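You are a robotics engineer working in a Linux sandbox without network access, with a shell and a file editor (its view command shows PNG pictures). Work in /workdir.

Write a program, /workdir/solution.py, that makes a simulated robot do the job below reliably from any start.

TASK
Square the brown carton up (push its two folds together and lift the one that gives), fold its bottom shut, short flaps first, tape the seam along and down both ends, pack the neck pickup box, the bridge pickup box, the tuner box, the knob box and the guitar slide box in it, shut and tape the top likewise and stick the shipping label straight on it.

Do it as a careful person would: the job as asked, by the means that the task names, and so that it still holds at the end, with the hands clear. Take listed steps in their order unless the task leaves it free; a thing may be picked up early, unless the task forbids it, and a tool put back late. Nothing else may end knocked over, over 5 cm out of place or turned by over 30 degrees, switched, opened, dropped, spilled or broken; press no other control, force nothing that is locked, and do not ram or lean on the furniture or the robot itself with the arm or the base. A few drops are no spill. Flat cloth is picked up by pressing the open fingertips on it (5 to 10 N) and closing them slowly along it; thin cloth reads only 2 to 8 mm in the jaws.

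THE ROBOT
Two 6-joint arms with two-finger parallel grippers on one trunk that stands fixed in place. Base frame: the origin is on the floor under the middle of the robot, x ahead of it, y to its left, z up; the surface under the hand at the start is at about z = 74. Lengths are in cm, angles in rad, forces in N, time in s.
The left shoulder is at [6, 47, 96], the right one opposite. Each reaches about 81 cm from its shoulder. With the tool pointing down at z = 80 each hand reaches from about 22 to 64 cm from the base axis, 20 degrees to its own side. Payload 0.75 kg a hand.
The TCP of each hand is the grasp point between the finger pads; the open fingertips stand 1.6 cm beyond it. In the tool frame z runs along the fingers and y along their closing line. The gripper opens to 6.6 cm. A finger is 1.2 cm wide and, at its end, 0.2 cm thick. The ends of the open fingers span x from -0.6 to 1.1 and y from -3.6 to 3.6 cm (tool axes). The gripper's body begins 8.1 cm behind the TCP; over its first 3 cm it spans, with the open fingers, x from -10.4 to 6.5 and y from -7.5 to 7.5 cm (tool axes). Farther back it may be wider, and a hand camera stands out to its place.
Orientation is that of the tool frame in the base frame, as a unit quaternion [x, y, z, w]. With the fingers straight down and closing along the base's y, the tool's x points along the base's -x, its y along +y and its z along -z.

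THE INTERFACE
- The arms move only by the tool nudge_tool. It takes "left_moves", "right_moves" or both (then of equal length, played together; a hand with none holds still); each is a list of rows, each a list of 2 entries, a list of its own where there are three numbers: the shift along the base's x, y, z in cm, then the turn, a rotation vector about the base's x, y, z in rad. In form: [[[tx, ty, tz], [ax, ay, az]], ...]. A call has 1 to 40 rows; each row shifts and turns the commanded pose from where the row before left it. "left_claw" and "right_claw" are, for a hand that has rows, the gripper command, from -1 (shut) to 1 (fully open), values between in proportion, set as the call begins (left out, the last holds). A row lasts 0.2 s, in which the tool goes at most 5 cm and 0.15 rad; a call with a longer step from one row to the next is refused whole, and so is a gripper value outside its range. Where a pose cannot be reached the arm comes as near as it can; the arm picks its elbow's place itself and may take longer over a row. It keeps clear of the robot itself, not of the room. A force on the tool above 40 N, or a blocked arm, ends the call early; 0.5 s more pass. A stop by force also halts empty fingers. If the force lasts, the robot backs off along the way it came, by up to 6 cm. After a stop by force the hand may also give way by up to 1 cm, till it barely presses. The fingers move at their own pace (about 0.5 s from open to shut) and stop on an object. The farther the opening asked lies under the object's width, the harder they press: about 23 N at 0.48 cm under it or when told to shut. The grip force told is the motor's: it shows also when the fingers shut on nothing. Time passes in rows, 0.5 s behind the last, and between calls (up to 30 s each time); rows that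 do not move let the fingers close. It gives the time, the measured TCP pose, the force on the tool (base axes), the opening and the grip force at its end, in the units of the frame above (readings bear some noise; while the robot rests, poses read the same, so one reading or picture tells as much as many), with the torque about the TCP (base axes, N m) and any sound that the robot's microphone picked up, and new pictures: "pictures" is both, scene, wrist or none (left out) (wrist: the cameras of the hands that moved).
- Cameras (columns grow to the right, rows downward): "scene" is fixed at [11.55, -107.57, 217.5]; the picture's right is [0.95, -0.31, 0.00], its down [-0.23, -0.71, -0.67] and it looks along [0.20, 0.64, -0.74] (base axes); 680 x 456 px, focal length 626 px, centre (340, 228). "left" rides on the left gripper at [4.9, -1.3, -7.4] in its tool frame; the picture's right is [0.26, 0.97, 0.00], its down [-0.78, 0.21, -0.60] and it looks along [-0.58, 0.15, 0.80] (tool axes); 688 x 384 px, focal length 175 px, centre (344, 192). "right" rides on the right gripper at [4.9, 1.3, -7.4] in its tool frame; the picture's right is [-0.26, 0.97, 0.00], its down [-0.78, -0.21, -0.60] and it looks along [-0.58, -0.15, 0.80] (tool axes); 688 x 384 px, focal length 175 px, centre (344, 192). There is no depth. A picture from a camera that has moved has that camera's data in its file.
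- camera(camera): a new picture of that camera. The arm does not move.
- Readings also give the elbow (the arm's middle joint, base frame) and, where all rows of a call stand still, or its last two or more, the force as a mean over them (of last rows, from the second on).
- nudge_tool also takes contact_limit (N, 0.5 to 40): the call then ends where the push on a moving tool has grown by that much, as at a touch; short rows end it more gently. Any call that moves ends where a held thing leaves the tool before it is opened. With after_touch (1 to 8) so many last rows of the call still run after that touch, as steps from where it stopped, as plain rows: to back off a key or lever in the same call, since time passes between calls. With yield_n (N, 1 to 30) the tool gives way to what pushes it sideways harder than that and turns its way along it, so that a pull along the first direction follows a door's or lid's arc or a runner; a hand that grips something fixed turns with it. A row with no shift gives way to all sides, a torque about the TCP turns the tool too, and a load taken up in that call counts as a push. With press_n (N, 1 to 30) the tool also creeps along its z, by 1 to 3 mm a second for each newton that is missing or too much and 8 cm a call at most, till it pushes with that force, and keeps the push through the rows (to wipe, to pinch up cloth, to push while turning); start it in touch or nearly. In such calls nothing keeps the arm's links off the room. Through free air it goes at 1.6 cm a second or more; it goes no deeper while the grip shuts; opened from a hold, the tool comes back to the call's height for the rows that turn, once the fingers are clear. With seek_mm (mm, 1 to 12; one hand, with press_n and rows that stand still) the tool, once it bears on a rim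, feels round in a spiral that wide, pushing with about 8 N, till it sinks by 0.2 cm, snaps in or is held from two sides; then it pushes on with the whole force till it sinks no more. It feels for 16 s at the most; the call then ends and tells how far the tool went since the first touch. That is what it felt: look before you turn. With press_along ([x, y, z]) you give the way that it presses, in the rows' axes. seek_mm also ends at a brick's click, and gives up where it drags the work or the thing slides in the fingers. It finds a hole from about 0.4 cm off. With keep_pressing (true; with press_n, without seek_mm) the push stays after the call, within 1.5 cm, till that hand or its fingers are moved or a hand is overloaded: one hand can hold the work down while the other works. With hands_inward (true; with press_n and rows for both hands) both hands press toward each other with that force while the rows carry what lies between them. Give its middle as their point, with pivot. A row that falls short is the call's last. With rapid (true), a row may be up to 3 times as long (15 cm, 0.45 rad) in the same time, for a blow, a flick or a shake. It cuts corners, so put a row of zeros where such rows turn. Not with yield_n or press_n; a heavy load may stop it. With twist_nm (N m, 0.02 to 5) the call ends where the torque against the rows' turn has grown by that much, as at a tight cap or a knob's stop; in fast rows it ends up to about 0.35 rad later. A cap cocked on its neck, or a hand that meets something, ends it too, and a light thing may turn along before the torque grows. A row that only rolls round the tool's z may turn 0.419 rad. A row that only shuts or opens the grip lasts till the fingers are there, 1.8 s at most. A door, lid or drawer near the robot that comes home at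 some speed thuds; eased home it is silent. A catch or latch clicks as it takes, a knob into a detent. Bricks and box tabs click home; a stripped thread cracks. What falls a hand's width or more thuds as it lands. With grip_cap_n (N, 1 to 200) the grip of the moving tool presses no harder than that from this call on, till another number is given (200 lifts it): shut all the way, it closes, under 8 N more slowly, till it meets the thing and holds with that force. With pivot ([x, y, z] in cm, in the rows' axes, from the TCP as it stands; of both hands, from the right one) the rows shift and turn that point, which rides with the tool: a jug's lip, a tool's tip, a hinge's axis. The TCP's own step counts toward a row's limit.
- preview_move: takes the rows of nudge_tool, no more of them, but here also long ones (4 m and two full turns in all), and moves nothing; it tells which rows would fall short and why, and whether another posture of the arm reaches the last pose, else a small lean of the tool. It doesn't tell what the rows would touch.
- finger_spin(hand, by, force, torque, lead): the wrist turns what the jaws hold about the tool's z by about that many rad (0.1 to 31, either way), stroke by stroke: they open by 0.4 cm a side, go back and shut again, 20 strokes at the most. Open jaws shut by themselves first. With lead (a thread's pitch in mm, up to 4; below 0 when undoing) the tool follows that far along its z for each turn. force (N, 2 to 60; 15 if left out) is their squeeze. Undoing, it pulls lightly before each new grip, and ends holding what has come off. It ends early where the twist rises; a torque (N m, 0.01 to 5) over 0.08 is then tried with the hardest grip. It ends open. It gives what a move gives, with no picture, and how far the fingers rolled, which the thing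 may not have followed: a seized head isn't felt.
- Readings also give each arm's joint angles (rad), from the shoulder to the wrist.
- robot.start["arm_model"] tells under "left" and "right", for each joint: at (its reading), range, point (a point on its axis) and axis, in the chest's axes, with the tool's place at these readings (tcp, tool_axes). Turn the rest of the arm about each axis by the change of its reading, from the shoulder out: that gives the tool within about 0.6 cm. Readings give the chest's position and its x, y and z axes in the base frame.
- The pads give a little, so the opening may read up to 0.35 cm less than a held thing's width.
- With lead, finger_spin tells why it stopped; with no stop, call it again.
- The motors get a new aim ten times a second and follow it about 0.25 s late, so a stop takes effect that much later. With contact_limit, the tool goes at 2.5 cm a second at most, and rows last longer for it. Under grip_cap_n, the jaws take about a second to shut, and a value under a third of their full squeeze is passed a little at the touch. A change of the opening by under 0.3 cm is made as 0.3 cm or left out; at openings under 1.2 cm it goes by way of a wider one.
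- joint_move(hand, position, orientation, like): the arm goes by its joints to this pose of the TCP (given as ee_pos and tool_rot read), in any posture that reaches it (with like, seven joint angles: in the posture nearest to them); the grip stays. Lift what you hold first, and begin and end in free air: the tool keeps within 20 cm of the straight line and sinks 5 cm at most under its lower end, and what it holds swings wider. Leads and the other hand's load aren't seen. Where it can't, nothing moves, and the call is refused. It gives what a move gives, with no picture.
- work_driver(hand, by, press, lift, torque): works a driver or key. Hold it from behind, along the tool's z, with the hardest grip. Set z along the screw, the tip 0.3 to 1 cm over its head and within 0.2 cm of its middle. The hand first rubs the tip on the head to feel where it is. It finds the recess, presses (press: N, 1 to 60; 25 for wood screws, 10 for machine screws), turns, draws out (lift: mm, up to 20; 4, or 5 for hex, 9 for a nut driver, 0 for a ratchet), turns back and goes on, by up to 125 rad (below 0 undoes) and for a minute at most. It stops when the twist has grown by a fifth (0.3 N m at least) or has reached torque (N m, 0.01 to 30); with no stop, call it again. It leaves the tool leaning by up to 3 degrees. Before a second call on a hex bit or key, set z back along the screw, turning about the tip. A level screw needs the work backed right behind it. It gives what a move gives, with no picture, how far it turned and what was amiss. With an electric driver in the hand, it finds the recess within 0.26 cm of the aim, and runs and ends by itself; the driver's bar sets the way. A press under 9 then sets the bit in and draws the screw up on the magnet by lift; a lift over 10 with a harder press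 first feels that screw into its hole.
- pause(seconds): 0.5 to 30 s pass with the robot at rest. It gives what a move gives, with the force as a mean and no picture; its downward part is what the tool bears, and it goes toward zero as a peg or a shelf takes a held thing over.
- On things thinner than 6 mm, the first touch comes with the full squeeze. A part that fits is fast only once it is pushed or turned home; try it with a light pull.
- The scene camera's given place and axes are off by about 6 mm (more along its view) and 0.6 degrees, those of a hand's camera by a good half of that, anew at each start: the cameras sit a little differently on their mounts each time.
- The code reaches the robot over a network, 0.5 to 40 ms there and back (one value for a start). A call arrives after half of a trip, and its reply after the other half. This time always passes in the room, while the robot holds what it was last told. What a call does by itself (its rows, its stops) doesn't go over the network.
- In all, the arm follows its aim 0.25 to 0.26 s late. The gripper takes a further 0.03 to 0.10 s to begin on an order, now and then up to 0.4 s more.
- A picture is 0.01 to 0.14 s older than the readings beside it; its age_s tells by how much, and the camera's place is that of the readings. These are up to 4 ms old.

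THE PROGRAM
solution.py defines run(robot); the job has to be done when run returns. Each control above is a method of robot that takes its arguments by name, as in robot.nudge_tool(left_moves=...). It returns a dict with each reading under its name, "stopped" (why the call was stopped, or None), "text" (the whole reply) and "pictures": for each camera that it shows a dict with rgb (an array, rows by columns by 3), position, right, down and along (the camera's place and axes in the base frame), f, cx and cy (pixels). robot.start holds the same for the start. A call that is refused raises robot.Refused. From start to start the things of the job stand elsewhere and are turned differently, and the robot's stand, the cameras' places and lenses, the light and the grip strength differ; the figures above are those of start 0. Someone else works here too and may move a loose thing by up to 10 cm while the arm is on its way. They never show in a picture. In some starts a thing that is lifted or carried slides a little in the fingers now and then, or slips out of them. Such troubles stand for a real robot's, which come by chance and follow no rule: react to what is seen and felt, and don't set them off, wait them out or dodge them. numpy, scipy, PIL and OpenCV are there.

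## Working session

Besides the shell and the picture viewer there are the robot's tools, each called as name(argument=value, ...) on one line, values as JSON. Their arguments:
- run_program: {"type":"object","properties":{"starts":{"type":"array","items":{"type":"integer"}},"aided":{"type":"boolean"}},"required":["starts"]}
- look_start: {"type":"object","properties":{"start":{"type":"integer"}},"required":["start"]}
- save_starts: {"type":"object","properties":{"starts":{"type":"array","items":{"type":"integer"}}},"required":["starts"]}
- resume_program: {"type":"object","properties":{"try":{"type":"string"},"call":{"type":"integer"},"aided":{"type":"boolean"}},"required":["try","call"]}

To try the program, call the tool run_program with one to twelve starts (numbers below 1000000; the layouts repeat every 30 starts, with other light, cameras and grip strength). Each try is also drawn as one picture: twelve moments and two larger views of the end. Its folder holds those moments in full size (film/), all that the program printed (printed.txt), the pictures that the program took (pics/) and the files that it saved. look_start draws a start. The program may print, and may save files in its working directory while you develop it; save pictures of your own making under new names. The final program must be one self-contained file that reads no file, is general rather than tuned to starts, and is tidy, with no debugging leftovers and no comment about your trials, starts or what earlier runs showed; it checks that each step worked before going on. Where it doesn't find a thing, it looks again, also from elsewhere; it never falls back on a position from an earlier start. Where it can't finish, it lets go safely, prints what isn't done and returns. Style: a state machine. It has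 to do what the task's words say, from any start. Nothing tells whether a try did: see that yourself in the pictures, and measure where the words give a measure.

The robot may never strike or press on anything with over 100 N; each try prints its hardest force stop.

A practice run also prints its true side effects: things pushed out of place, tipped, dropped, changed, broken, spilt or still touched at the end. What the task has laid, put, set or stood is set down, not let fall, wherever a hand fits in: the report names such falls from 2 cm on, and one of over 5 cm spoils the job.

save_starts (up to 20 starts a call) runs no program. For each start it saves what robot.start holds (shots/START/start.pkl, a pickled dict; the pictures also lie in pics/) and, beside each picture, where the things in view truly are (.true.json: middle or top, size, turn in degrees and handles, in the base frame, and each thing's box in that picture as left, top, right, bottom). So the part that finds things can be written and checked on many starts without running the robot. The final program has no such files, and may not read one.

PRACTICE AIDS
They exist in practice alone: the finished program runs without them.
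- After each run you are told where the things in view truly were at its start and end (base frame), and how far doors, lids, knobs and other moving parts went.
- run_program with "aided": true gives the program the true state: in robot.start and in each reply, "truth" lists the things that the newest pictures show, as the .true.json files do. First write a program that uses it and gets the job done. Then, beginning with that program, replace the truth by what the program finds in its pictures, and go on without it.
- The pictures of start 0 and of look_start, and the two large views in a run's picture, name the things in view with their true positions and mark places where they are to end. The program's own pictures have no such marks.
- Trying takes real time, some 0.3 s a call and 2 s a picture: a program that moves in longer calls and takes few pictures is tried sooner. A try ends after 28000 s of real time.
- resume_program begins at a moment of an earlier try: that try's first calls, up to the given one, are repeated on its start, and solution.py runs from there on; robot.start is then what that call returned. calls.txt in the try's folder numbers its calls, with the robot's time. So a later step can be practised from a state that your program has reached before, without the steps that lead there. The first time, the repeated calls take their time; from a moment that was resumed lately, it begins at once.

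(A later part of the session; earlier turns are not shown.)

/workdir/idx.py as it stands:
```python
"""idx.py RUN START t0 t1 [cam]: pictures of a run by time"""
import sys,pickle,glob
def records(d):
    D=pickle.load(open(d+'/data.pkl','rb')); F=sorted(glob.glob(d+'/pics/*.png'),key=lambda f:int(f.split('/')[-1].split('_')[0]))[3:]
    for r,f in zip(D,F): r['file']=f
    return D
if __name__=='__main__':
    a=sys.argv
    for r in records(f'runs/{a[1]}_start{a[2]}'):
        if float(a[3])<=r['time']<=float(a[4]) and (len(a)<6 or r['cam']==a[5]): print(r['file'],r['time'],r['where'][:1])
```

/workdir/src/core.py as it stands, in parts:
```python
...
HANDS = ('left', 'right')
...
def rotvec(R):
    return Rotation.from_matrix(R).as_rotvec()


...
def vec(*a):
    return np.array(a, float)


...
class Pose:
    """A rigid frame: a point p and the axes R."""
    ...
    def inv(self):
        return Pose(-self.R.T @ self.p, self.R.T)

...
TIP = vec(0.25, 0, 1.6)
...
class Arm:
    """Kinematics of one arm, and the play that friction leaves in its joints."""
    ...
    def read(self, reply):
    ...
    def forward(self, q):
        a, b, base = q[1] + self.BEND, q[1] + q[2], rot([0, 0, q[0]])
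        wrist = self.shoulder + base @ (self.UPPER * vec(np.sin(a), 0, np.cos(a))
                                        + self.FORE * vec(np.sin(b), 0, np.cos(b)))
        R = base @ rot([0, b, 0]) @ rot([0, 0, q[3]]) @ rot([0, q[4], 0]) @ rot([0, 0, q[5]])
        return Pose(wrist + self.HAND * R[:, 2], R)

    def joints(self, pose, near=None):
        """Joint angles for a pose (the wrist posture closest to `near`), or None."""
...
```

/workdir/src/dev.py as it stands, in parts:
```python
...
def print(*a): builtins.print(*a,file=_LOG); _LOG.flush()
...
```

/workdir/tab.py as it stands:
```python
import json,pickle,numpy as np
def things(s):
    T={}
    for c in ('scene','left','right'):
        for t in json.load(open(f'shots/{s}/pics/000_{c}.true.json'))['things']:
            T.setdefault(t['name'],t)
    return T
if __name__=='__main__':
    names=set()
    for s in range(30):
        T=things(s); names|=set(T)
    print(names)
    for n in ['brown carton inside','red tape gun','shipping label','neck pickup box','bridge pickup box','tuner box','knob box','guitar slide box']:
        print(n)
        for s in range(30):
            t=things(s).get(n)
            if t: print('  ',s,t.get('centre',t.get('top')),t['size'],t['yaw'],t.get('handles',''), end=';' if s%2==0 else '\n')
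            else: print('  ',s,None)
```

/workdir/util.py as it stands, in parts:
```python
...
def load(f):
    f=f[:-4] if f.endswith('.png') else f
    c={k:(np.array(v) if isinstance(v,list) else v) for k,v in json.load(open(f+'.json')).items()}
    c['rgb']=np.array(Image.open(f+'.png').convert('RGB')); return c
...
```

```bash
cd /workdir && cat > t_c.py <<'EOF'
exec(open('vt.py').read())
O=pickle.load(open('/tmp/lin.pkl','rb'))
def jac(arm,q):
    P=arm.forward(q); J=[]
    for e in np.eye(6):
        Q=arm.forward(q+e*1e-4); J.append(np.r_[Q(TIP)-P(TIP),np.degrees(rotvec(Q.R@P.R.T))]/np.degrees(1e-4))
    return np.array(J).T
for o in O:
    arm=Arm(o['h']); P=Pose(*o['pose']); w=' '.join(o['where'])
    bend=-1 if o['h']=='left' and any(k in w for k in ('shift','flip','stick','peel')) else 1
    q=arm.joints(P,vec(0,0,0,0,bend,0)); o['q']=q; o['J']=jac(arm,q)
    H=o['S'].T@o['S']/16/1.0**2+np.diag(1/vec(1,1,1,4,4,4)**2); C=np.linalg.inv(H); x=C@(o['S'].T@o['d']/16)
    o['x']=x;o['C']=C
    if o['s'] in sys.argv[1:]:
        print(o['h'][0],'%4.0f'%o['t'],'%-14s'%o['where'][0][:14],'q',np.degrees(q).round().astype(int),'pos',x[:3].round(1),'rot',x[3:].round(1),'tool',(x[3:]@P.R).round(1),'sd',np.sqrt(np.diag(C)).round(1)[[0,1,2,3,4,5]],'rms %.1f'%np.std(o['d']-o['S']@x))
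pickle.dump(O,open('/tmp/lin2.pkl','wb'))
EOF
python3 t_c.py 106:21 | sort -s -k1,1
```

```text
l    5 see_flat:503   q [-19 -13 110  -2  74   6] pos [ 0.  -0.3  0.2] rot [-2.2 -1.5 -2. ] tool [ 1.7 -2.3  1.8] sd [0.8 0.8 0.7 1.6 1.4 0.6] rms 0.5
l   48 carry_flat:429 q [-33  43  83 -11  38  30] pos [-0.   0.1 -0. ] rot [-3.  -0.2  0.8] tool [ 1.2 -2.6 -1.2] sd [0.3 0.1 0.4 0.4 1.3 0.4] rms 1.2
l   84 open_tube:443  q [-72  55  80  73  55 -34] pos [-0.3  0.4 -0.5] rot [-0.5  2.1 -0.2] tool [ 2.1 -0.4 -0.2] sd [0.6 0.7 0.4 0.7 0.8 1.7] rms 0.7
l  116 stand_up:571   q [-75  48  83  69  58 -31] pos [-1.2  0.2  0.5] rot [ 0.1  3.7 -1.1] tool [ 3.7 -0.7  0.8] sd [0.2 0.5 0.3 0.3 0.5 0.9] rms 0.8
l  130 stand_up:578   q [ -66   23  117   96   66 -138] pos [-0.7  1.  -0.9] rot [ 0.9  2.2 -0.1] tool [-0.2  2.2  1. ] sd [0.1 0.1 0.2 0.3 0.4 0.2] rms 1.1
l  141 tuck:615       q [-32  33  52 -28  93 -31] pos [-0.1  0.2  0.4] rot [-4.  -1.3 -0.8] tool [ 3.6 -0.8  2.1] sd [0.1 0.  0.1 0.2 0.3 0.3] rms 1.3
l  195 tuck:642       q [-23  19 100 -54  69  84] pos [0.7 0.2 0.5] rot [-3.5 -2.7  1.3] tool [-2.  -3.7  1.9] sd [0.1 0.2 0.1 0.4 0.4 0.6] rms 1.1
l  207 shift:673      q [-23  11  95 134 -67 -91] pos [0.  0.5 0.3] rot [-4.4 -3.8  1.7] tool [-4.2 -4.   1.7] sd [0.2 0.2 0.2 0.6 0.7 0.7] rms 1.3
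l  263 seal:985       q [-62  41  60   6  39  -9] pos [-0.4  0.4  0.7] rot [-2.2 -0.9 -0.4] tool [ 0.6 -2.3  0. ] sd [0.1 0.1 0.  0.3 0.5 0.5] rms 1.1
l  300 seal:985       q [-41  44  62 -56  61  87] pos [0.6 0.4 0.5] rot [-4.3 -1.5  1.2] tool [-2.5 -3.7  1.4] sd [0.1 0.1 0.1 0.5 0.5 0.2] rms 1.1
l  348 seal:985       q [-43  44  64 -62  55  93] pos [0.3 0.2 0.7] rot [-3.3 -2.4  2.1] tool [-3.6 -2.5  1.5] sd [0.1 0.1 0.  0.3 0.3 0.3] rms 1.3
l  366 seal:986       q [-33  19  99 -64  60 106] pos [0.6 0.4 0.6] rot [-3.2 -2.   1.5] tool [-2.9 -2.6  1.4] sd [0.1 0.3 0.2 0.6 0.5 0.4] rms 0.8
l  409 splay:814      q [-17  20 116 -91  67 133] pos [0.1 0.8 1. ] rot [-3.1 -2.5  0.6] tool [-1.2 -3.1  2.3] sd [0.1 0.1 0.  0.3 0.3 0.7] rms 0.9
l  423 splay:818      q [-45  20  80   3  77 -34] pos [-0.4 -0.2  0.3] rot [-3.   0.2 -1.8] tool [ 3.1 -0.4  1.5] sd [0.1 0.1 0.1 0.3 0.3 0.2] rms 1.2
l  431 splay:822      q [-45  22  79   3  75 -35] pos [-0.4 -0.2  0.3] rot [-3.1  0.1 -1.7] tool [ 3.2 -0.4  1.4] sd [0.1 0.1 0.2 0.5 0.3 0.1] rms 1.4
l  450 splay:828      q [-20 -13 109   0  75   5] pos [ 0.1 -0.2 -0. ] rot [-2.9 -1.3 -2.1] tool [ 2.4 -2.4  1.7] sd [0.2 0.2 0.4 0.4 0.4 0.3] rms 1.2
l  563 pack:914       q [-20 -13 110  -1  74   6] pos [ 0.3 -0.3 -0.7] rot [-3.4 -0.9 -2.1] tool [ 3.1 -2.2  1.7] sd [0.3 0.3 0.5 0.6 0.5 0.4] rms 1.2
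l  609 tuck:615       q [-18  15  98 -47  68 101] pos [0.6 0.4 0.8] rot [-3.1 -2.5  0.5] tool [-2.5 -2.6  1.6] sd [0.2 0.1 0.1 0.4 0.4 0.5] rms 1.3
l  647 tuck:637       q [-34  26 105 -57  60  90] pos [0.7 0.1 0.7] rot [-3.  -2.5  1. ] tool [-2.1 -2.9  2. ] sd [0.  0.  0.1 0.2 0.3 0.2] rms 1.6
l  655 tuck:642       q [-22  23 108 -53  65  95] pos [0.6 0.1 0.4] rot [-2.5 -2.6  2.2] tool [-2.9 -2.9  1. ] sd [0.2 0.2 0.2 0.6 0.9 1.3] rms 0.8
l  667 shift:673      q [-24   9 115 127 -55 -76] pos [0.6 0.2 0.7] rot [-2.  -2.7  1. ] tool [-2.8 -1.6  1.3] sd [0.2 0.2 0.1 0.6 0.6 0.6] rms 1.2
r   48 carry_flat:429 q [18 36 98 23 36 36] pos [ 0.1 -0.1  0.1] rot [-0.6  1.  -0.9] tool [1.  0.2 1.1] sd [0.2 0.4 0.7 0.9 2.1 1.1] rms 1.2
r   84 open_tube:443  q [23 38 93 25 38 37] pos [-0.3 -0.1 -0.3] rot [ 0.2 -1.  -0.6] tool [-0.7 -0.9  0.3] sd [0.3 0.2 0.6 0.8 2.4 0.6] rms 1.2
r   90 open_tube:450  q [ 20  28 104  76  37  -5] pos [-0.3 -0.  -0.4] rot [-1.5  0.3 -1.5] tool [ 1.1 -1.7  0.8] sd [0.4 0.  0.3 0.9 1.2 0.2] rms 0.6
r  102 open_tube:455  q [27 28 98 69 35  9] pos [ 0.2  0.2 -0.7] rot [-0.4 -0.1 -1.3] tool [ 0.1 -1.2  0.6] sd [0.1 0.1 0.  0.2 0.4 0.3] rms 0.9
r  116 stand_up:571   q [ 22  25 102  71  38   3] pos [ 0.3  0.2 -0.6] rot [-1.   0.7 -1.3] tool [ 0.9 -1.1  1.1] sd [0.3 0.1 0.1 0.3 0.7 0.6] rms 0.7
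r  130 stand_up:578   q [ 67  29 105 -98  61 133] pos [-0.2 -0.1 -0.8] rot [2.2 0.8 3.6] tool [-4.1  0.7  1.3] sd [0.1 0.1 0.2 0.4 0.4 0.2] rms 1.2
r  141 tuck:615       q [32 33 52 28 94 32] pos [-0.4  0.5 -0.8] rot [ 0.3 -1.2 -1.6] tool [-0.5 -1.7  0.9] sd [0.2 0.  0.1 0.2 0.4 0.3] rms 1.4
r  176 tuck:630       q [ 29  16  83  41  64 -74] pos [ 0.4  0.7 -0.2] rot [-0.3  0.8 -1.2] tool [0.3 0.3 1.4] sd [0.1 0.1 0.1 0.3 0.5 0.4] rms 1.3
r  187 tuck:637       q [ 40  28  77  36  37 -51] pos [-0.1  0.6 -0. ] rot [ 1.3 -1.1 -1.9] tool [ 1.8 -1.6  0.9] sd [0.1 0.1 0.  0.3 0.3 0.3] rms 1.3
r  195 tuck:642       q [ 31  28  87  60  46 -91] pos [-0.4  0.3 -0.5] rot [-0.  -0.7 -1.7] tool [ 1.7 -0.   0.5] sd [0.1 0.1 0.  0.4 0.2 0.7] rms 1.0
r  409 splay:814      q [  18   21  116   91   66 -134] pos [-0.3  0.7 -0.7] rot [-3.5  1.2  0.4] tool [-0.7  3.5  1.1] sd [0.2 0.2 0.1 0.4 0.4 1.5] rms 0.8
r  431 splay:822      q [53 20 80 -4 77 66] pos [-0.3  0.7 -0.3] rot [ 1.2 -1.2 -0.9] tool [-1.3 -0.9  1. ] sd [0.1 0.1 0.2 0.4 0.3 0.1] rms 1.1
r  609 tuck:615       q [ 31  -2 121  49  42 -81] pos [-0.1 -0.1 -0.2] rot [ 1.1 -1.3 -1.4] tool [ 1.8 -1.3  0.3] sd [0.2 0.2 0.1 0.4 0.5 0.5] rms 1.4
r  667 shift:673      q [ 28  17 106  62  44 -97] pos [ 0.2  0.6 -0.5] rot [-1.7  0.4 -0.3] tool [0.1 1.7 0.4] sd [0.2 0.1 0.1 0.7 0.6 0.6] rms 1.3Traceback (most recent call last):
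  File "/workdir/t_c.py", line 15, in <module>
    print(o['h'][0],'%4.0f'%o['t'],'%-14s'%o['where'][0][:14],'q',np.degrees(q).round().astype(int),'pos',x[:3].round(1),'rot',x[3:].round(1),'tool',(x[3:]@P.R).round(1),'sd',np.sqrt(np.diag(C)).round(1)[[0,1,2,3,4,5]],'rms %.1f'%np.std(o['d']-o['S']@x))
                                           ~~~~~~~~~~^^^
IndexError: list index out of range
```

```bash
cd /workdir && python3 t_c.py && cat > t_d.py <<'EOF'
exec(open('vt.py').read())
O=pickle.load(open('/tmp/lin2.pkl','rb'))
def cam(o):
    R=o['pose'][1]; c=R@(vec(4.9,1.3*(1 if o['h']=='right' else -1),-7.4)-TIP); M=np.zeros((6,6)); M[:3,:3]=R
    for k in range(3): M[3:,3+k]=R[:,k]; M[:3,3+k]=np.cross(R[:,k]*np.pi/180,-c)
    return M*vec(.2,.2,.2,.25,.25,.25)
def grav(o):
    arm=Arm(o['h']); q=o['q']; J=o['J']; P=Pose(*o['pose']); c=P(0,0,-10)-P(TIP)
    return np.array([(J[:3,k]+np.cross(J[3:,k]*np.pi/180,c))[2]*-57.3/10 for k in range(6)])
def blk(R): M=np.zeros((6,6)); M[:3,:3]=R; M[3:,3:]=R; return M
models={'joints':lambda o:np.c_[cam(o),o['J']*2.5],
 'joints+grav':lambda o:np.c_[cam(o),o['J']*2.5,o['J']*grav(o)*1],
 'joints+sgn':lambda o:np.c_[cam(o),o['J']*2.5,o['J']*np.tanh(5*grav(o))*1],
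 'joints+scale':lambda o:np.c_[cam(o),o['J']*2.5,o['J']*(o['q']-vec(0,.4,1.6,0,1,0))*1.5],
 'joints+base':lambda o:np.c_[cam(o),o['J']*2.5,np.diag(vec(.5,.5,.5,2,2,2))],
 'joints+tool':lambda o:np.c_[cam(o),o['J']*2.5,blk(o['pose'][1])*vec(.5,.5,.5,2,2,2)],
 'base+tool':lambda o:np.c_[cam(o),np.diag(vec(.5,.5,.5,2,2,2)),blk(o['pose'][1])*vec(.5,.5,.5,2,2,2)]}
for s in ('106:21','106:15'):
  for h in HANDS:
    G=[o for o in O if o['s']==s and o['h']==h and 'stand_up:578' not in o['where'][0]]
    for n,m in models.items():
        A=[m(o) for o in G]; Wt=[np.linalg.inv(np.linalg.inv(o['S'].T@o['S']/16+1e-3*np.eye(6))+np.diag(vec(.1,.1,.1,.3,.3,.3)**2)) for o in G]
        y=[np.linalg.solve(o['S'].T@o['S']/16+1e-3*np.eye(6),o['S'].T@o['d']/16) for o in G]
        H=sum(a.T@w@a for a,w in zip(A,Wt))+np.eye(A[0].shape[1]); g=sum(a.T@w@v for a,w,v in zip(A,Wt,y)); x=np.linalg.solve(H,g)
        chi=[(v-a@x)@w@(v-a@x) for a,w,v in zip(A,Wt,y)]
        res=np.array([o['x']-a@x for o,a in zip(G,A) if np.sqrt(np.diag(o['C']))[:3].max()<.25])
        print(s,h,'%-13s'%n,len(G),'chi %.1f med %.1f prior %.0f'%(np.mean(chi),np.median(chi),x@x),'rms',np.sqrt((res**2).mean(0)), (x[6:]*2.5).round(1) if n in('joints','joints+grav') else '')
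EOF
python3 t_d.py
```

```text
Traceback (most recent call last):
  File "/workdir/t_d.py", line 20, in <module>
    G=[o for o in O if o['s']==s and o['h']==h and 'stand_up:578' not in o['where'][0]]
                                                                         ~~~~~~~~~~^^^
IndexError: list index out of range
```

```bash
cd /workdir && sed -i "s/not in o\['where'\]\[0\]/not in ' '.join(o['where'])/" t_d.py && python3 t_d.py
```

```text
106:21 left joints        21 chi 28.2 med 19.7 prior 29 rms [0.32 0.18 0.37 1.01 0.98 1.06] [ 0.6  0.  -0.5 -1.9 -0.2  2.4]
106:21 left joints+grav   21 chi 22.5 med 18.2 prior 43 rms [0.28 0.14 0.3  1.1  0.74 1.1 ] [ 0.5 -0.8 -0.  -2.4 -0.2  2.4  0.   0.3 -0.1  4.3 -1.8  0. ]
106:21 left joints+sgn    21 chi 23.2 med 13.2 prior 45 rms [0.28 0.13 0.33 1.11 0.72 1.1 ] 
106:21 left joints+scale  21 chi 22.8 med 11.0 prior 19 rms [0.3  0.14 0.32 0.94 0.77 0.9 ] 
106:21 left joints+base   21 chi 20.0 med 13.7 prior 11 rms [0.26 0.11 0.31 0.69 0.66 1.  ] 
106:21 left joints+tool   21 chi 28.0 med 19.6 prior 3 rms [0.31 0.18 0.37 1.01 0.98 1.03] 
106:21 left base+tool     21 chi 30.3 med 24.4 prior 12 rms [0.34 0.13 0.36 0.89 0.76 0.98] 
106:21 right joints        13 chi 10.6 med 10.3 prior 4 rms [0.26 0.23 0.13 0.87 0.6  0.71] [ 0.7 -0.5  1.1 -0.3 -2.1  1.2]
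106:21 right joints+grav   13 chi 8.3 med 7.4 prior 11 rms [0.27 0.23 0.09 0.76 0.63 0.69] [ 0.6 -2.1  2.9  0.2 -2.   1.2 -0.   0.8 -1.4  2.8  1.1 -0. ]
106:21 right joints+sgn    13 chi 9.9 med 9.0 prior 6 rms [0.26 0.21 0.13 0.88 0.6  0.64] 
106:21 right joints+scale  13 chi 8.0 med 7.7 prior 9 rms [0.24 0.22 0.07 0.8  0.61 0.61] 
106:21 right joints+base   13 chi 6.8 med 6.4 prior 11 rms [0.24 0.23 0.07 0.87 0.62 0.74] 
106:21 right joints+tool   13 chi 10.6 med 9.9 prior 2 rms [0.26 0.23 0.14 0.87 0.59 0.73] 
106:21 right base+tool     13 chi 20.9 med 13.7 prior 7 rms [0.35 0.28 0.17 1.48 0.84 0.74] 
106:15 left joints        20 chi 19.4 med 12.1 prior 12 rms [0.23 0.16 0.29 0.87 0.43 0.81] [-0.9  0.2 -0.4  2.  -0.4 -1.3]
106:15 left joints+grav   20 chi 16.7 med 11.8 prior 15 rms [0.18 0.22 0.25 0.9  0.46 0.87] [-1.   0.4  0.6  1.7 -0.3 -1.2 -0.  -0.  -0.9  1.1 -2.   0. ]
106:15 left joints+sgn    20 chi 17.7 med 11.7 prior 16 rms [0.19 0.19 0.25 0.86 0.4  0.95] 
106:15 left joints+scale  20 chi 14.7 med 6.5 prior 15 rms [0.19 0.12 0.24 0.62 0.29 0.41] 
106:15 left joints+base   20 chi 16.0 med 8.4 prior 17 rms [0.26 0.17 0.19 0.68 0.26 0.74] 
106:15 left joints+tool   20 chi 19.3 med 12.9 prior 2 rms [0.23 0.16 0.28 0.9  0.43 0.79] 
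106:15 left base+tool     20 chi 29.7 med 20.3 prior 9 rms [0.29 0.17 0.32 0.79 0.41 0.81] 
106:15 right joints        17 chi 7.1 med 5.6 prior 15 rms [0.21 0.16 0.1  0.56 0.57 0.94] [-0.   0.4 -0.3 -0.1  0.5 -3.3]
106:15 right joints+grav   17 chi 6.9 med 5.3 prior 15 rms [0.2  0.16 0.1  0.55 0.59 0.95] [-0.1  0.2  0.3 -0.2  0.5 -3.4 -0.   0.1 -0.5 -0.6 -0.1  0. ]
106:15 right joints+sgn    17 chi 7.1 med 5.5 prior 15 rms [0.21 0.16 0.11 0.55 0.58 0.95] 
106:15 right joints+scale  17 chi 6.6 med 5.2 prior 16 rms [0.2  0.15 0.11 0.51 0.59 0.97] 
106:15 right joints+base   17 chi 6.0 med 4.7 prior 16 rms [0.19 0.14 0.11 0.53 0.57 0.95] 
106:15 right joints+tool   17 chi 7.1 med 5.3 prior 3 rms [0.21 0.16 0.11 0.56 0.57 0.94] 
106:15 right base+tool     17 chi 7.5 med 6.5 prior 5 rms [0.21 0.21 0.14 0.67 0.62 0.95] 
```

```bash
cd /workdir && cat > t_e.py <<'EOF'
exec(open('t_d.py').read().split('models=')[0])
from scipy.optimize import minimize
from scipy.linalg import block_diag
sets=[[o for o in O if o['s']==s and o['h']==h and 'stand_up:578' not in ' '.join(o['where'])] for s in sorted({o['s'] for o in O}) for h in HANDS]
sets=[G for G in sets if len(G)>3]
for G in sets:
    for o in G:
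        o['R']=np.linalg.inv(o['S'].T@o['S']/16+1e-3*np.eye(6)); o['y']=o['R']@o['S'].T@o['d']/16; o['M']=cam(o); o['g']=grav(o)
def K(G,p,kind):
    e=np.exp(p); n=len(G); Q=np.array([o['q'] for o in G]); J=np.array([o['J'] for o in G]); M=np.vstack([o['M'] for o in G]); Kk=M@M.T
    for j in range(6):
        d=Q[:,j,None]-Q[None,:,j]; k=e[j]**2+e[6+j]**2*np.exp(-d**2/2/e[12]**2)*(kind!='const')+e[13+(j>2)]**2*np.eye(n)
        if kind=='all': k=e[j]**2+e[6+j]**2*np.exp(-((Q[:,None]-Q[None])**2).sum(2)/2/e[12]**2)+e[13+(j>2)]**2*np.eye(n)
        if kind=='cart': k=e[j]**2+e[13+(j>2)]**2*np.eye(n)
        Kk=Kk+np.einsum('ab,ai,bk->aibk',k,J[:,:,j],J[:,:,j]).reshape(6*n,6*n)
    if kind=='cart': Kk=Kk+np.kron(np.exp(-((Q[:,None]-Q[None])**2).sum(2)/2/e[12]**2),np.diag(e[6:12]**2))
    return Kk+block_diag(*[o['R']*e[15]**2 for o in G])
def nll(p,kind):
    s=0
    for G in sets:
        k=K(G,p,kind); y=np.concatenate([o['y'] for o in G]); s+=y@np.linalg.solve(k,y)/2+np.linalg.slogdet(k)[1]/2
    return s+((p-p0)**2).sum()/8
p0=np.log(np.r_[[1]*6,[.5]*6,1,.2,.3,1])
for kind in ('const','own','all','cart'):
    r=minimize(nll,p0,args=(kind,),method='L-BFGS-B',options=dict(maxiter=30)); res=[]
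    for G in sets:
        Ki=np.linalg.inv(K(G,r.x,kind)); a=Ki@np.concatenate([o['y'] for o in G])
        for i,o in enumerate(G):
            if np.sqrt(np.diag(o['C']))[:3].max()<.25: s=slice(6*i,6*i+6); res.append(np.linalg.solve(Ki[s,s],a[s]))
    print(kind,'%.1f'%r.fun,np.exp(r.x),'LOO',np.sqrt(np.mean(np.square(res),0)))
EOF
time python3 t_e.py; python3 - <<'EOF'
import json,glob
exec(open('/workdir/tab.py').read().split("if __name__")[0]) if 0 else None
for s in (0,1,2,3):
    T=json.load(open(glob.glob(f'/workdir/shots/{s}/pics/*scene.true.json')[0]))
    print(s,[ (t['name'],t.get('foot_top_z')) for t in (T if isinstance(T,list) else T['things']) if t['name'].endswith(('box','gun','label'))])
EOF
```

```text
const 131.6 [0.72 0.37 0.51 1.68 0.93 1.92 0.5  0.5  0.5  0.5  0.5  0.5  1.   0.15 0.47 1.75] LOO [0.36 0.24 0.29 0.88 0.84 0.96]
own 100.9 [0.57 0.65 0.9  1.73 0.31 1.88 0.49 0.2  0.23 0.11 1.1  0.18 0.88 0.1  0.42 1.67] LOO [0.3  0.24 0.26 0.85 0.63 0.84]
all 4.9 [0.77 0.63 0.81 1.84 0.78 1.99 0.35 0.31 0.38 0.2  1.04 0.26 1.16 0.02 0.03 1.5 ] LOO [0.28 0.24 0.24 0.71 0.59 0.7 ]
cart -38.1 [0.73 0.2  0.13 1.73 1.03 1.82 0.47 0.28 0.25 0.64 0.58 0.52 1.19 0.03 0.03 1.35] LOO [0.29 0.23 0.22 0.77 0.68 0.85]
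0 [('neck pickup box', [74.0, 77.6]), ('bridge pickup box', [74.0, 77.6]), ('tuner box', [74.0, 77.4]), ('knob box', [74.0, 76.6]), ('guitar slide box', [74.0, 77.0]), ('shipping label', [81.4, 81.6]), ('red tape gun', [74.0, 79.8])]
1 [('neck pickup box', [74.0, 77.6]), ('bridge pickup box', [74.0, 77.6]), ('tuner box', [74.0, 77.4]), ('knob box', [74.0, 76.6]), ('guitar slide box', [74.0, 77.0]), ('shipping label', [81.4, 81.6])]
2 [('neck pickup box', [74.0, 77.6]), ('bridge pickup box', [74.0, 77.6]), ('tuner box', [74.0, 77.4]), ('knob box', [74.0, 76.6]), ('guitar slide box', [74.0, 77.0]), ('shipping label', [81.4, 81.6])]
3 [('neck pickup box', [74.0, 77.6]), ('bridge pickup box', [74.0, 77.6]), ('tuner box', [74.0, 77.4]), ('knob box', [74.0, 76.6]), ('guitar slide box', [74.0, 77.0]), ('shipping label', [81.4, 81.6])]
real	0m8.526s
user	0m8.394s
sys	0m0.061s
```

```bash
cd /workdir && python3 idx.py 106 21 0 30 right; python3 idx.py 106 21 255 400 | awk '{print $1,$2}' | sed 's/runs.106_start21.pics.//' | tr '\n' ' '; cat mont.py | head -20
```

```text
runs/106_start21/pics/004_right.png 5.0 ['see_flat:503']
runs/106_start21/pics/006_right.png 5.0 ['see_gun:511']
runs/106_start21/pics/008_right.png 5.0 ['take_gun:400']
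runs/106_start21/pics/011_right.png 9.1 ['take_gun:402']
runs/106_start21/pics/032_right.png 29.1 ['carry_flat:417']
216_scene.png 256.2 217_right.png 256.2 222_scene.png 263.0 223_left.png 263.0 224_right.png 263.0 226_left.png 268.4 227_right.png 268.4 228_scene.png 268.4 231_left.png 270.5 232_right.png 270.5 233_scene.png 270.5 238_right.png 275.8 239_scene.png 275.8 242_left.png 287.5 243_right.png 287.5 244_scene.png 287.5 248_left.png 296.4 249_right.png 296.4 250_scene.png 296.4 252_scene.png 299.6 253_left.png 299.6 254_right.png 299.6 260_scene.png 305.7 263_scene.png 319.2 266_scene.png 322.5 268_scene.png 331.1 269_scene.png 331.1 272_scene.png 335.0 274_right.png 338.4 275_scene.png 338.4 276_scene.png 338.4 279_left.png 348.3 280_scene.png 348.3 288_scene.png 366.3 289_left.png 366.3 290_right.png 366.3 291_scene.png 366.3 292_left.png 366.3 293_right.png 366.3 302_scene.png 385.5 305_scene.png 395.4 import sys
from PIL import Image, ImageDraw
def mont(files,out,cols=2,scale=1.0,crop=None):
    ims=[Image.open(f).convert('RGB') for f in files]
    if crop: ims=[i.crop(crop) for i in ims]
    ims=[i.resize((int(i.width*scale),int(i.height*scale)),Image.LANCZOS) for i in ims]
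    w=max(i.width for i in ims);h=max(i.height for i in ims)
    W=Image.new('RGB',(w*cols,h*((len(ims)+cols-1)//cols)))
    for k,i in enumerate(ims):
        ImageDraw.Draw(i).text((3,3),files[k].split('/')[-1][:-4],fill=(255,255,0))
        W.paste(i,(w*(k%cols),h*(k//cols)))
    W.save(out)
if __name__=='__main__':
    import argparse
    a=argparse.ArgumentParser(); a.add_argument('files',nargs='+'); a.add_argument('-c',type=int,default=2); a.add_argument('-s',type=float,default=1); a.add_argument('-k'); a.add_argument('-o',default='/workdir/pics/v.png')
    a=a.parse_args(); mont(a.files,a.o,a.c,a.s,tuple(map(int,a.k.split(','))) if a.k else None)
```

```bash
cd /workdir/runs/106_start21/pics && python3 /workdir/mont.py 008_right.png 011_right.png 226_left.png 231_left.png 242_left.png 243_right.png 244_scene.png 248_left.png -c 2
```

```text
(no output)
```

View /workdir/pics/v.png

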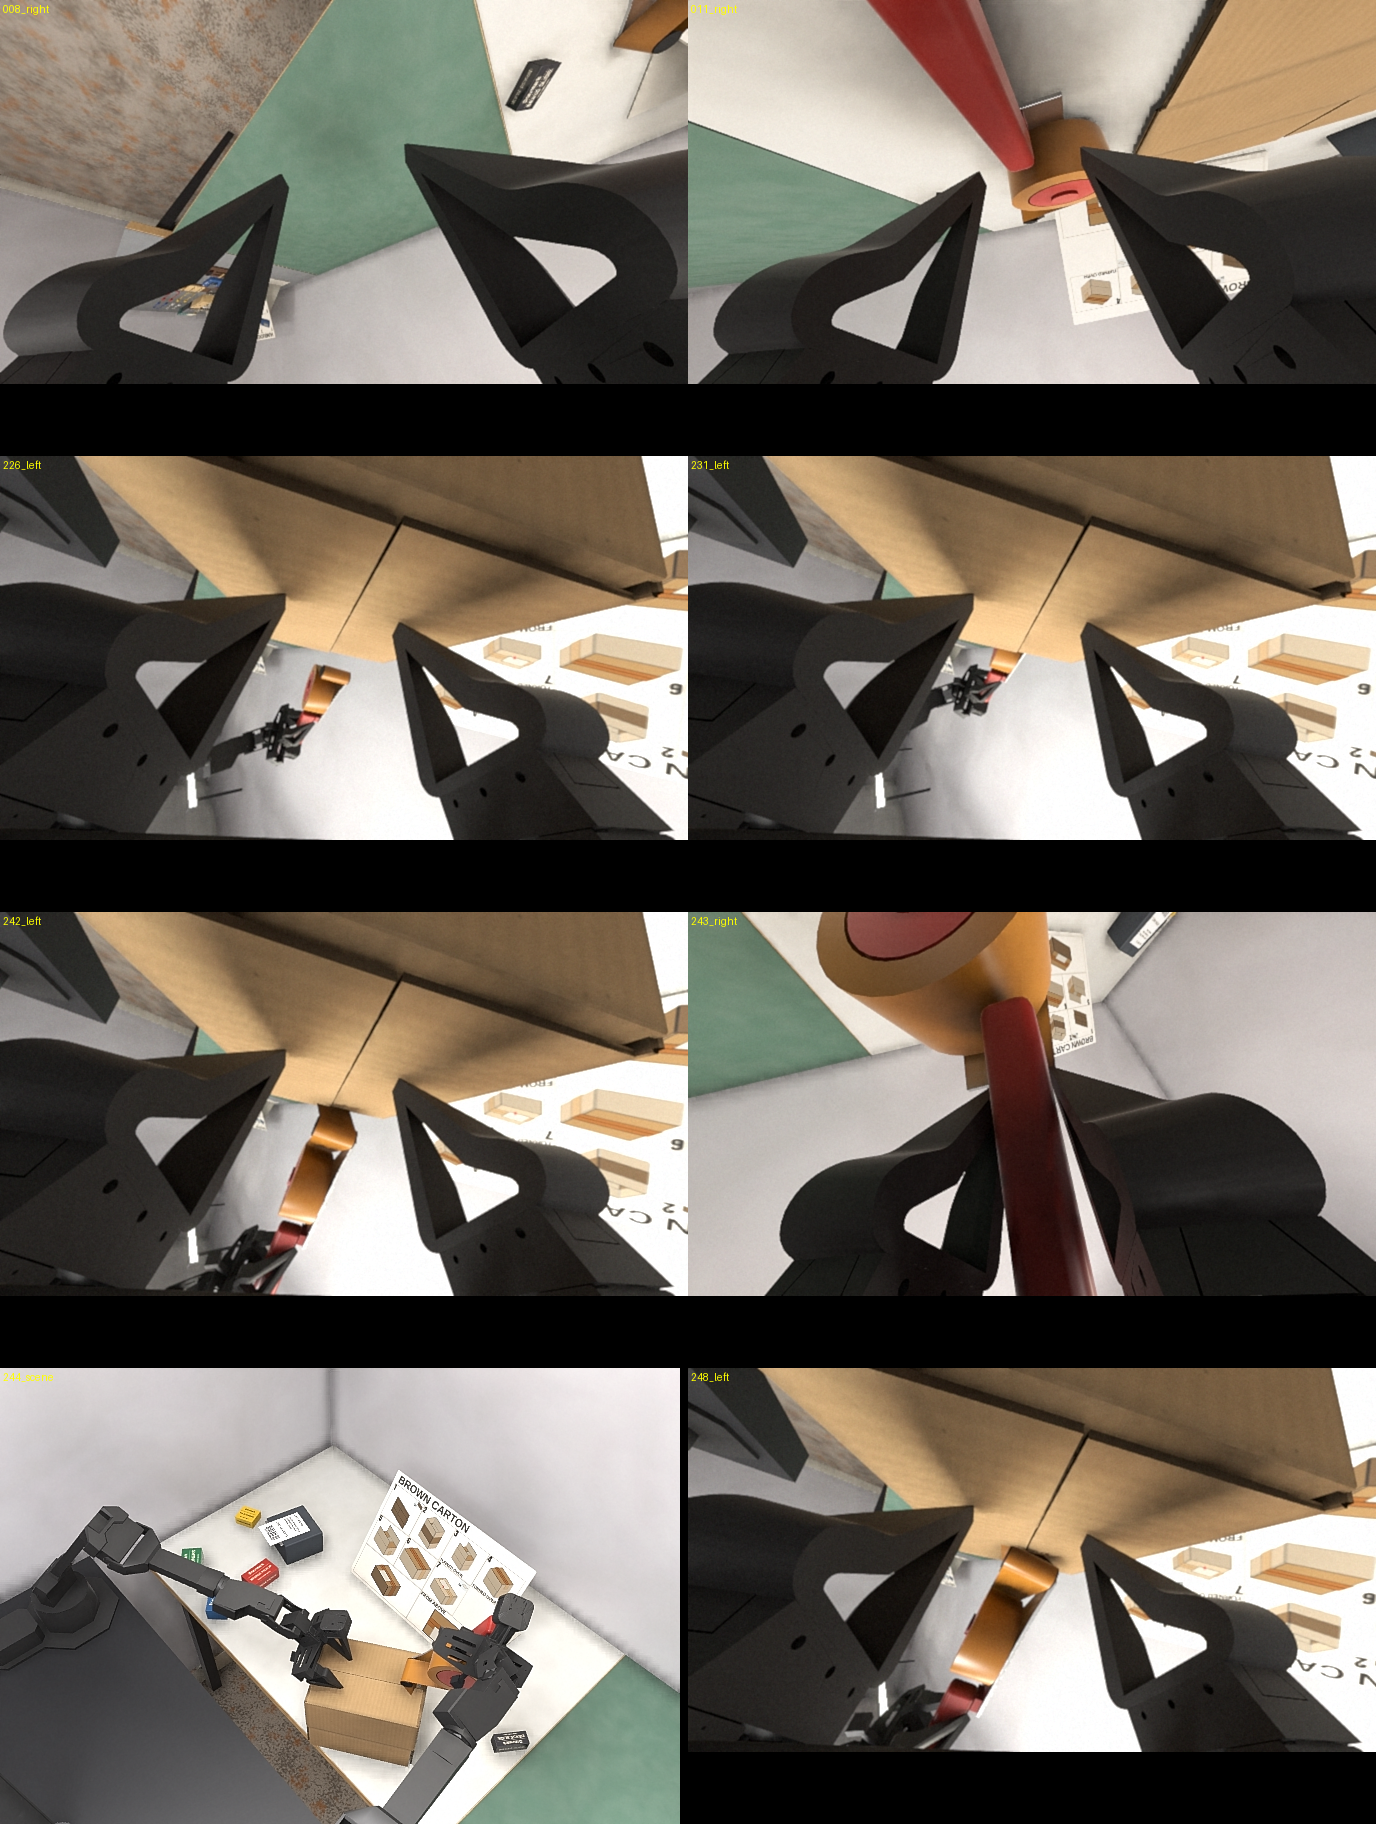

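```bash
cd /workdir && mkdir -p old && cp -r src old/src_v1 && cp vt.py mock.py old/ && cat mock.py && cat kin.py | head -60
```

```text
"""kinematic stand-in for the robot: catches python errors and unreachable poses"""
import sys,os,pickle,runpy,numpy as np,json,copy
from scipy.spatial.transform import Rotation as Rot
s=int(sys.argv[1]) if len(sys.argv)>1 else 0
st=pickle.load(open(f'/workdir/shots/{s}/start.pkl','rb'))
from tab import things
if len(sys.argv)>2: st['right_ee_pos']=[35,-15,92]
os.chdir('/workdir'); TR=things(s); TR.setdefault('red tape gun',dict(name='red tape gun',centre=[50,-22,76.9],yaw=0,size=[30.7,12.5,5.8],handles=[[40,-24,76]])); TR=list(TR.values())
os.makedirs(f'/tmp/mock{s}',exist_ok=True); os.chdir(f'/tmp/mock{s}')
sys.path.insert(0,'/workdir'); import geo,kin
for h in ('left','right'):
    e=os.environ.get(h[0].upper()+'Q')
    if e:
        A=geo.Arm(h); q=np.array(eval(e)); P=A.forward(q); st[h+'_ee_pos']=P.p.tolist(); st[h+'_tool_rot']=Rot.from_matrix(P.R).as_quat().tolist(); st[h+'_joint angles']=np.insert(q*A.signs,2,0).tolist()
G=runpy.run_path('/workdir/solution.py',init_globals={'MOCK':True})
W=set()
def warn(n,h,k,*a):
    if (n,h,k) not in W: W.add((n,h,k)); import traceback; print('mock:',k,h,[f'{f.name}:{f.lineno}' for f in traceback.extract_stack() if 'solution' in f.filename][1:3],*a)
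class R:
    class Refused(Exception): pass
    def __init__(s):
        s.o=dict(st); s.o['truth']=TR; s.start=dict(s.o); s.n=0; s.q={}
    def nudge_tool(s,**k):
        n=0; seq={h:[geo.Pose(s.o[h+'_ee_pos'],Rot.from_quat(s.o[h+'_tool_rot']).as_matrix())] for h in ('left','right')}
        for h in ('left','right'):
            if h+'_claw' in k: s.o[h+'_grip_width']=(k[h+'_claw']+1)*3.3
            if h+'_moves' not in k: continue
            p=np.array(s.o[h+'_ee_pos']);M=Rot.from_quat(s.o[h+'_tool_rot']); n=len(k[h+'_moves']); assert 0<n<=40
            for t,a in k[h+'_moves']:
                assert np.linalg.norm(t)<=5 and np.linalg.norm(a)<=.15,('row',h,t,a)
                p=p+t;M=Rot.from_rotvec(a)*M
                P=geo.Pose(p,M.as_matrix()); seq[h].append(P); A=geo.Arm(h); w=s.o[h+'_grip_width']; q0=s.q.get(h,np.delete(s.o[h+'_joint angles'],2)*A.signs); q=A.joints(P,q0)
                if q is None: warn(s.n,h,'reach',p); continue
                s.q[h]=q
                if min((q-A.LOW).min(),(A.HIGH-q).min())<.08 or q[2]<.42: warn(s.n,h,'limit',p,q)
                if abs(q-q0).max()>.45: warn(s.n,h,'fast joint',p,q)
                if geo.plat(P,w,16,83)<1.5: warn(s.n,h,'platform',p,geo.plat(P,w,16,83))
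            s.o[h+'_ee_pos']=p.tolist();s.o[h+'_tool_rot']=M.as_quat().tolist()
            A=G['Arm'](h);P=G['Pose'](p,M.as_matrix());q=A.joints(P,np.delete(s.o[h+'_joint angles'],2)*A.signs)
            q=s.q.get(h)
            if q is not None: s.o[h+'_joint angles']=np.insert(q*A.signs,2,0).tolist()
        d=min(kin.dist(*[kin.cloud(h,seq[h][min(i,len(seq[h])-1)],s.o[h+'_grip_width']) for h in seq]) for i in range(0,n+1,2))
        if d<3: warn(s.n,'both','arms',round(d,1))
        s.n+=1;s.o['time_s']+=.5+.2*n; s.o['text']='';s.o['stopped']=None
        return dict(s.o)
    def joint_move(s,hand,position,orientation,like):
        s.o[hand+'_ee_pos']=position; s.o[hand+'_tool_rot']=orientation; s.o[hand+'_joint angles']=like; s.q[hand]=np.delete(like,2)*geo.Arm(hand).signs; s.n+=1; s.o['time_s']+=4
        return dict(s.o)
    def camera(s,camera): return dict(pictures={camera:st['pictures'][camera]},truth=TR,text='')
    def preview_move(s,**k): return dict(text='')
    def pause(s,seconds): return dict(s.o)
r=R();G['run'](r);os.system('grep FAILED log.txt');print('mock ok',r.n,'calls',round(r.o['time_s']),'s')
"""dev: arm clearances and kinematic checks"""
exec(open('/workdir/geo.py').read().split("if __name__")[0])
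from scipy.spatial import cKDTree
A={h:Arm(h) for h in HANDS}
def body2():
    return np.vstack([boxpts((-2.5,-7.5,-11.1),(2.5,7.5,-8.1),6),boxpts((-10.4,-2.5,-14),(-3,2.5,-8.8),5),boxpts((3,-3,-11.5),(7,3.5,-7.2)),boxpts((-3,-3,-22),(3,3,-11),5)])
def elbow(arm,q):
    a=q[1]+arm.BEND; return arm.shoulder+rot([0,0,q[0]])@(arm.UPPER*vec(np.sin(a),0,np.cos(a)))
def cloud(h,pose,width=0,fing=True):
    arm=A[h]; q=arm.joints(pose); P=[pose(body2())]+([pose(fingers(width))] if fing else [])
    if q is not None:
        e=elbow(arm,q); w=pose(0,0,-20); d=unit(w-e); n=unit(np.cross(d,UP)); m=np.cross(d,n)
        P.append(np.array([e+t*(w-e)+3*(np.cos(a)*n+np.sin(a)*m) for t in np.linspace(0,1,16) for a in np.arange(8)*np.pi/4]))
    return np.vstack(P)
def dist(a,b): return cKDTree(a).query(b)[0].min()
def gunpts():
    c=lambda x,y,r,z0,z1:[(x+r*np.cos(a),y+r*np.sin(a),z) for a in np.arange(24)*np.pi/12 for z in np.linspace(z0,z1,3)]
    return np.array(c(2.7,.75,5.5,-2.9,2.9)+c(14.1,-5,1.25,-2.9,2.9)+list(boxpts((-15.35,-3,-2.9),(-3.4,-.5,.5),5)))
def gunpose(roller,lean,az=0):
    R=Rz(az)@Ry(-lean)@np.array([[0,1,0],[0,0,-1],[-1,0,0.]])
    return place(roller,R,(14.1,-5,0))
def follow(h,poses,near=None,n=6):
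    arm=A[h]; Q=[]; q=near
    for a,b in zip(poses,poses[1:]):
        for t in np.linspace(0,1,n):
            q=arm.joints(a.toward(b,t),q)
            if q is None: return None
            Q.append(q)
    return np.array(Q)
def qmargin(Q): return min((Q-Arm.LOW).min(),(Arm.HIGH-Q).min(),Q[:,2].min()-Arm.BEND-.25)
```

```bash
cd /workdir && grep -n "FAILED\|can't" runs/106_start21/printed.txt runs/106_start21/log.txt runs/106_start15/log.txt | cut -c1-420; tail -12 runs/106_start21/log.txt | cut -c1-420; tail -5 runs/106_start21/calls.txt | cut -c1-300; python3 - <<'EOF'
import json,glob,pickle
T=json.load(open(glob.glob('/workdir/shots/0/pics/*scene.true.json')[0]))
for t in (T if isinstance(T,list) else T['things']):
    if 'gun' in t['name'] or 'label' in t['name'] or 'feed' in t['name'] or 'leaf' in t['name'] or 'sheet' in t['name']: print(t)
print([t['name'] for t in (T if isinstance(T,list) else T['things'])])
import numpy as np
for s in range(0,30,3):
    st=pickle.load(open(f'/workdir/shots/{s}/start.pkl','rb')); print(s,st['left_ee_pos'],st['right_ee_pos'],st['chest position'] if 'chest position' in st else '', st['pictures']['left']['f'])
print(st.keys())
EOF
```

```text
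runs/106_start21/log.txt:242:  TXT ["right hand out of reach, approached as far as the arm can: row 8 (row 8: the arm can't take that pose from this posture; short by 2.0 cm and 0.122 rad)"]
runs/106_start21/log.txt:243:FAILED Failed('a pose is out of reach')
runs/106_start15/log.txt:234:  TXT ["right hand out of reach, approached as far as the arm can: row 7 (row 7: the arm can't take that pose from this posture; short by 0.4 cm and 0.035 rad)"]
runs/106_start15/log.txt:235:FAILED Failed('a pose is out of reach')
BOX t 655.2 [39.77  2.4  79.22] u [-0.13 -0.99 -0.  ] v [-0. -0.  1.] btf=10 bw=90 ftf=90 lbf=90 ltf=90 lw=90 rtf=90 rw=90
near l [-10.71   2.89  11.79] [-6.  5.  1.] 0 w0.0 r [ 2.48 -6.36  5.89] [ 0. -0. 12.] 0 w0.0
45 l [-4.02  2.53 10.32] [-8.  5.  2.] 1 w0.0 r [ 2.48 -6.36  5.89] [-0.  0. 12.] 0 w0.0
88 l [-1.23  2.87  5.29] [-4.  3.  6.] 1 w0.0 r [ 2.48 -6.36  5.89] [ 0.  0. 12.] 0 w0.0
held l [-1.07  2.77  5.24] [-3.  2.  8.] 0 w0.0 r [ 2.47 -6.36  5.89] [-0.  1. 12.] 0 w0.0
BOX t 665.0 [39.77  2.39 79.21] u [-0.13 -0.99  0.  ] v [0. 0. 1.] btf=90 bw=90 ftf=90 ltf=90 lw=90 rtf=90 rw=90
free l [-5.33 14.89 13.1 ] [ 7. -4. -2.] 0 w0.0 r [  4.71 -14.48  12.3 ] [ 8.  4. -4.] 0 w0.0
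BOX t 667.4 [39.77  2.4  79.22] u [-0.13 -0.99 -0.  ] v [-0. -0.  1.] btf=46 bw=90 ftf=49 lbf=90 ltf=87 lw=90 rtf=87 rw=90
===== shift 667.4
BOX t 667.4 [39.77  2.4  79.22] u [-0.13 -0.99 -0.  ] v [-0. -0.  1.] btf=46 bw=90 ftf=49 lbf=90 ltf=87 lw=90 rtf=87 rw=90
  TXT ["right hand out of reach, approached as far as the arm can: row 8 (row 8: the arm can't take that pose from this posture; short by 2.0 cm and 0.122 rad)"]
FAILED Failed('a pose is out of reach')
534 674.8 s nudge_tool
535 676.9 s nudge_tool
536 676.9 s camera
537 677.0 s camera
538 677.0 s camera
{'name': 'shipping label', 'centre': [62.1, 35.0, 81.5], 'size': [7.6, 11.4, 0.0], 'yaw': -97.0, 'tilt': 0, 'foot_top_z': [81.4, 81.6], 'box': [339, 149, 379, 169]}
{'name': 'red tape gun', 'centre': [50.7, -21.4, 76.9], 'size': [30.7, 12.5, 5.8], 'yaw': 6.0, 'tilt': 0, 'foot_top_z': [74.0, 79.8], 'handles': [[41.5, -24.1, 76.9]], 'box': [334, 287, 446, 346]}
['neck pickup box', 'brown carton inside', 'bridge pickup box', 'tuner box', 'knob box', 'guitar slide box', 'shipping label', 'brown carton back bottom flap', 'brown carton back wall', 'brown carton front bottom flap', 'brown carton left bottom flap', 'brown carton back top flap', 'brown carton left wall', 'red tape gun', 'brown carton front top flap', 'brown carton left top flap']
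0 [35.12, 31.8, 106.15] [35.21, -1.78, 98.11] [0.01, 0.0, 96.0] 175.4
3 [36.98, 31.46, 107.15] [28.88, -0.08, 103.88] [0.02, 0.0, 96.02] 175.4
6 [35.99, 45.21, 98.32] [28.31, 5.17, 94.71] [0.01, 0.01, 96.0] 175.4
9 [39.3, 39.21, 103.41] [28.87, 1.38, 103.41] [-0.01, 0.0, 96.01] 175.4
12 [34.19, 35.14, 105.0] [28.66, 2.92, 94.73] [0.02, 0.01, 95.99] 175.4
15 [38.56, 38.01, 106.97] [28.71, -2.16, 101.92] [0.01, 0.01, 95.99] 175.4
18 [38.91, 39.42, 99.05] [40.29, -57.98, 93.69] [-0.01, 0.0, 96.0] 175.4
21 [32.42, 35.3, 103.79] [35.07, -2.99, 97.54] [-0.01, -0.02, 96.01] 175.4
24 [37.32, 36.32, 101.58] [35.13, -1.34, 98.42] [0.01, -0.0, 95.99] 175.4
27 [31.83, 40.86, 102.48] [28.74, 0.36, 94.72] [-0.02, 0.02, 96.02] 175.4
dict_keys(['stopped', 'text', 'time_s', 'left_ee_pos', 'left_tool_rot', 'left_wrist_force', 'left_ft_torque', 'left_grip_width', 'left_finger_force', 'left_joint angles', 'left_elbow', 'right_ee_pos', 'right_tool_rot', 'right_wrist_force', 'right_ft_torque', 'right_grip_width', 'right_finger_force', 'right_joint angles', 'right_elbow', 'chest position', 'chest axes', 'pictures', 'arm_model'])
```

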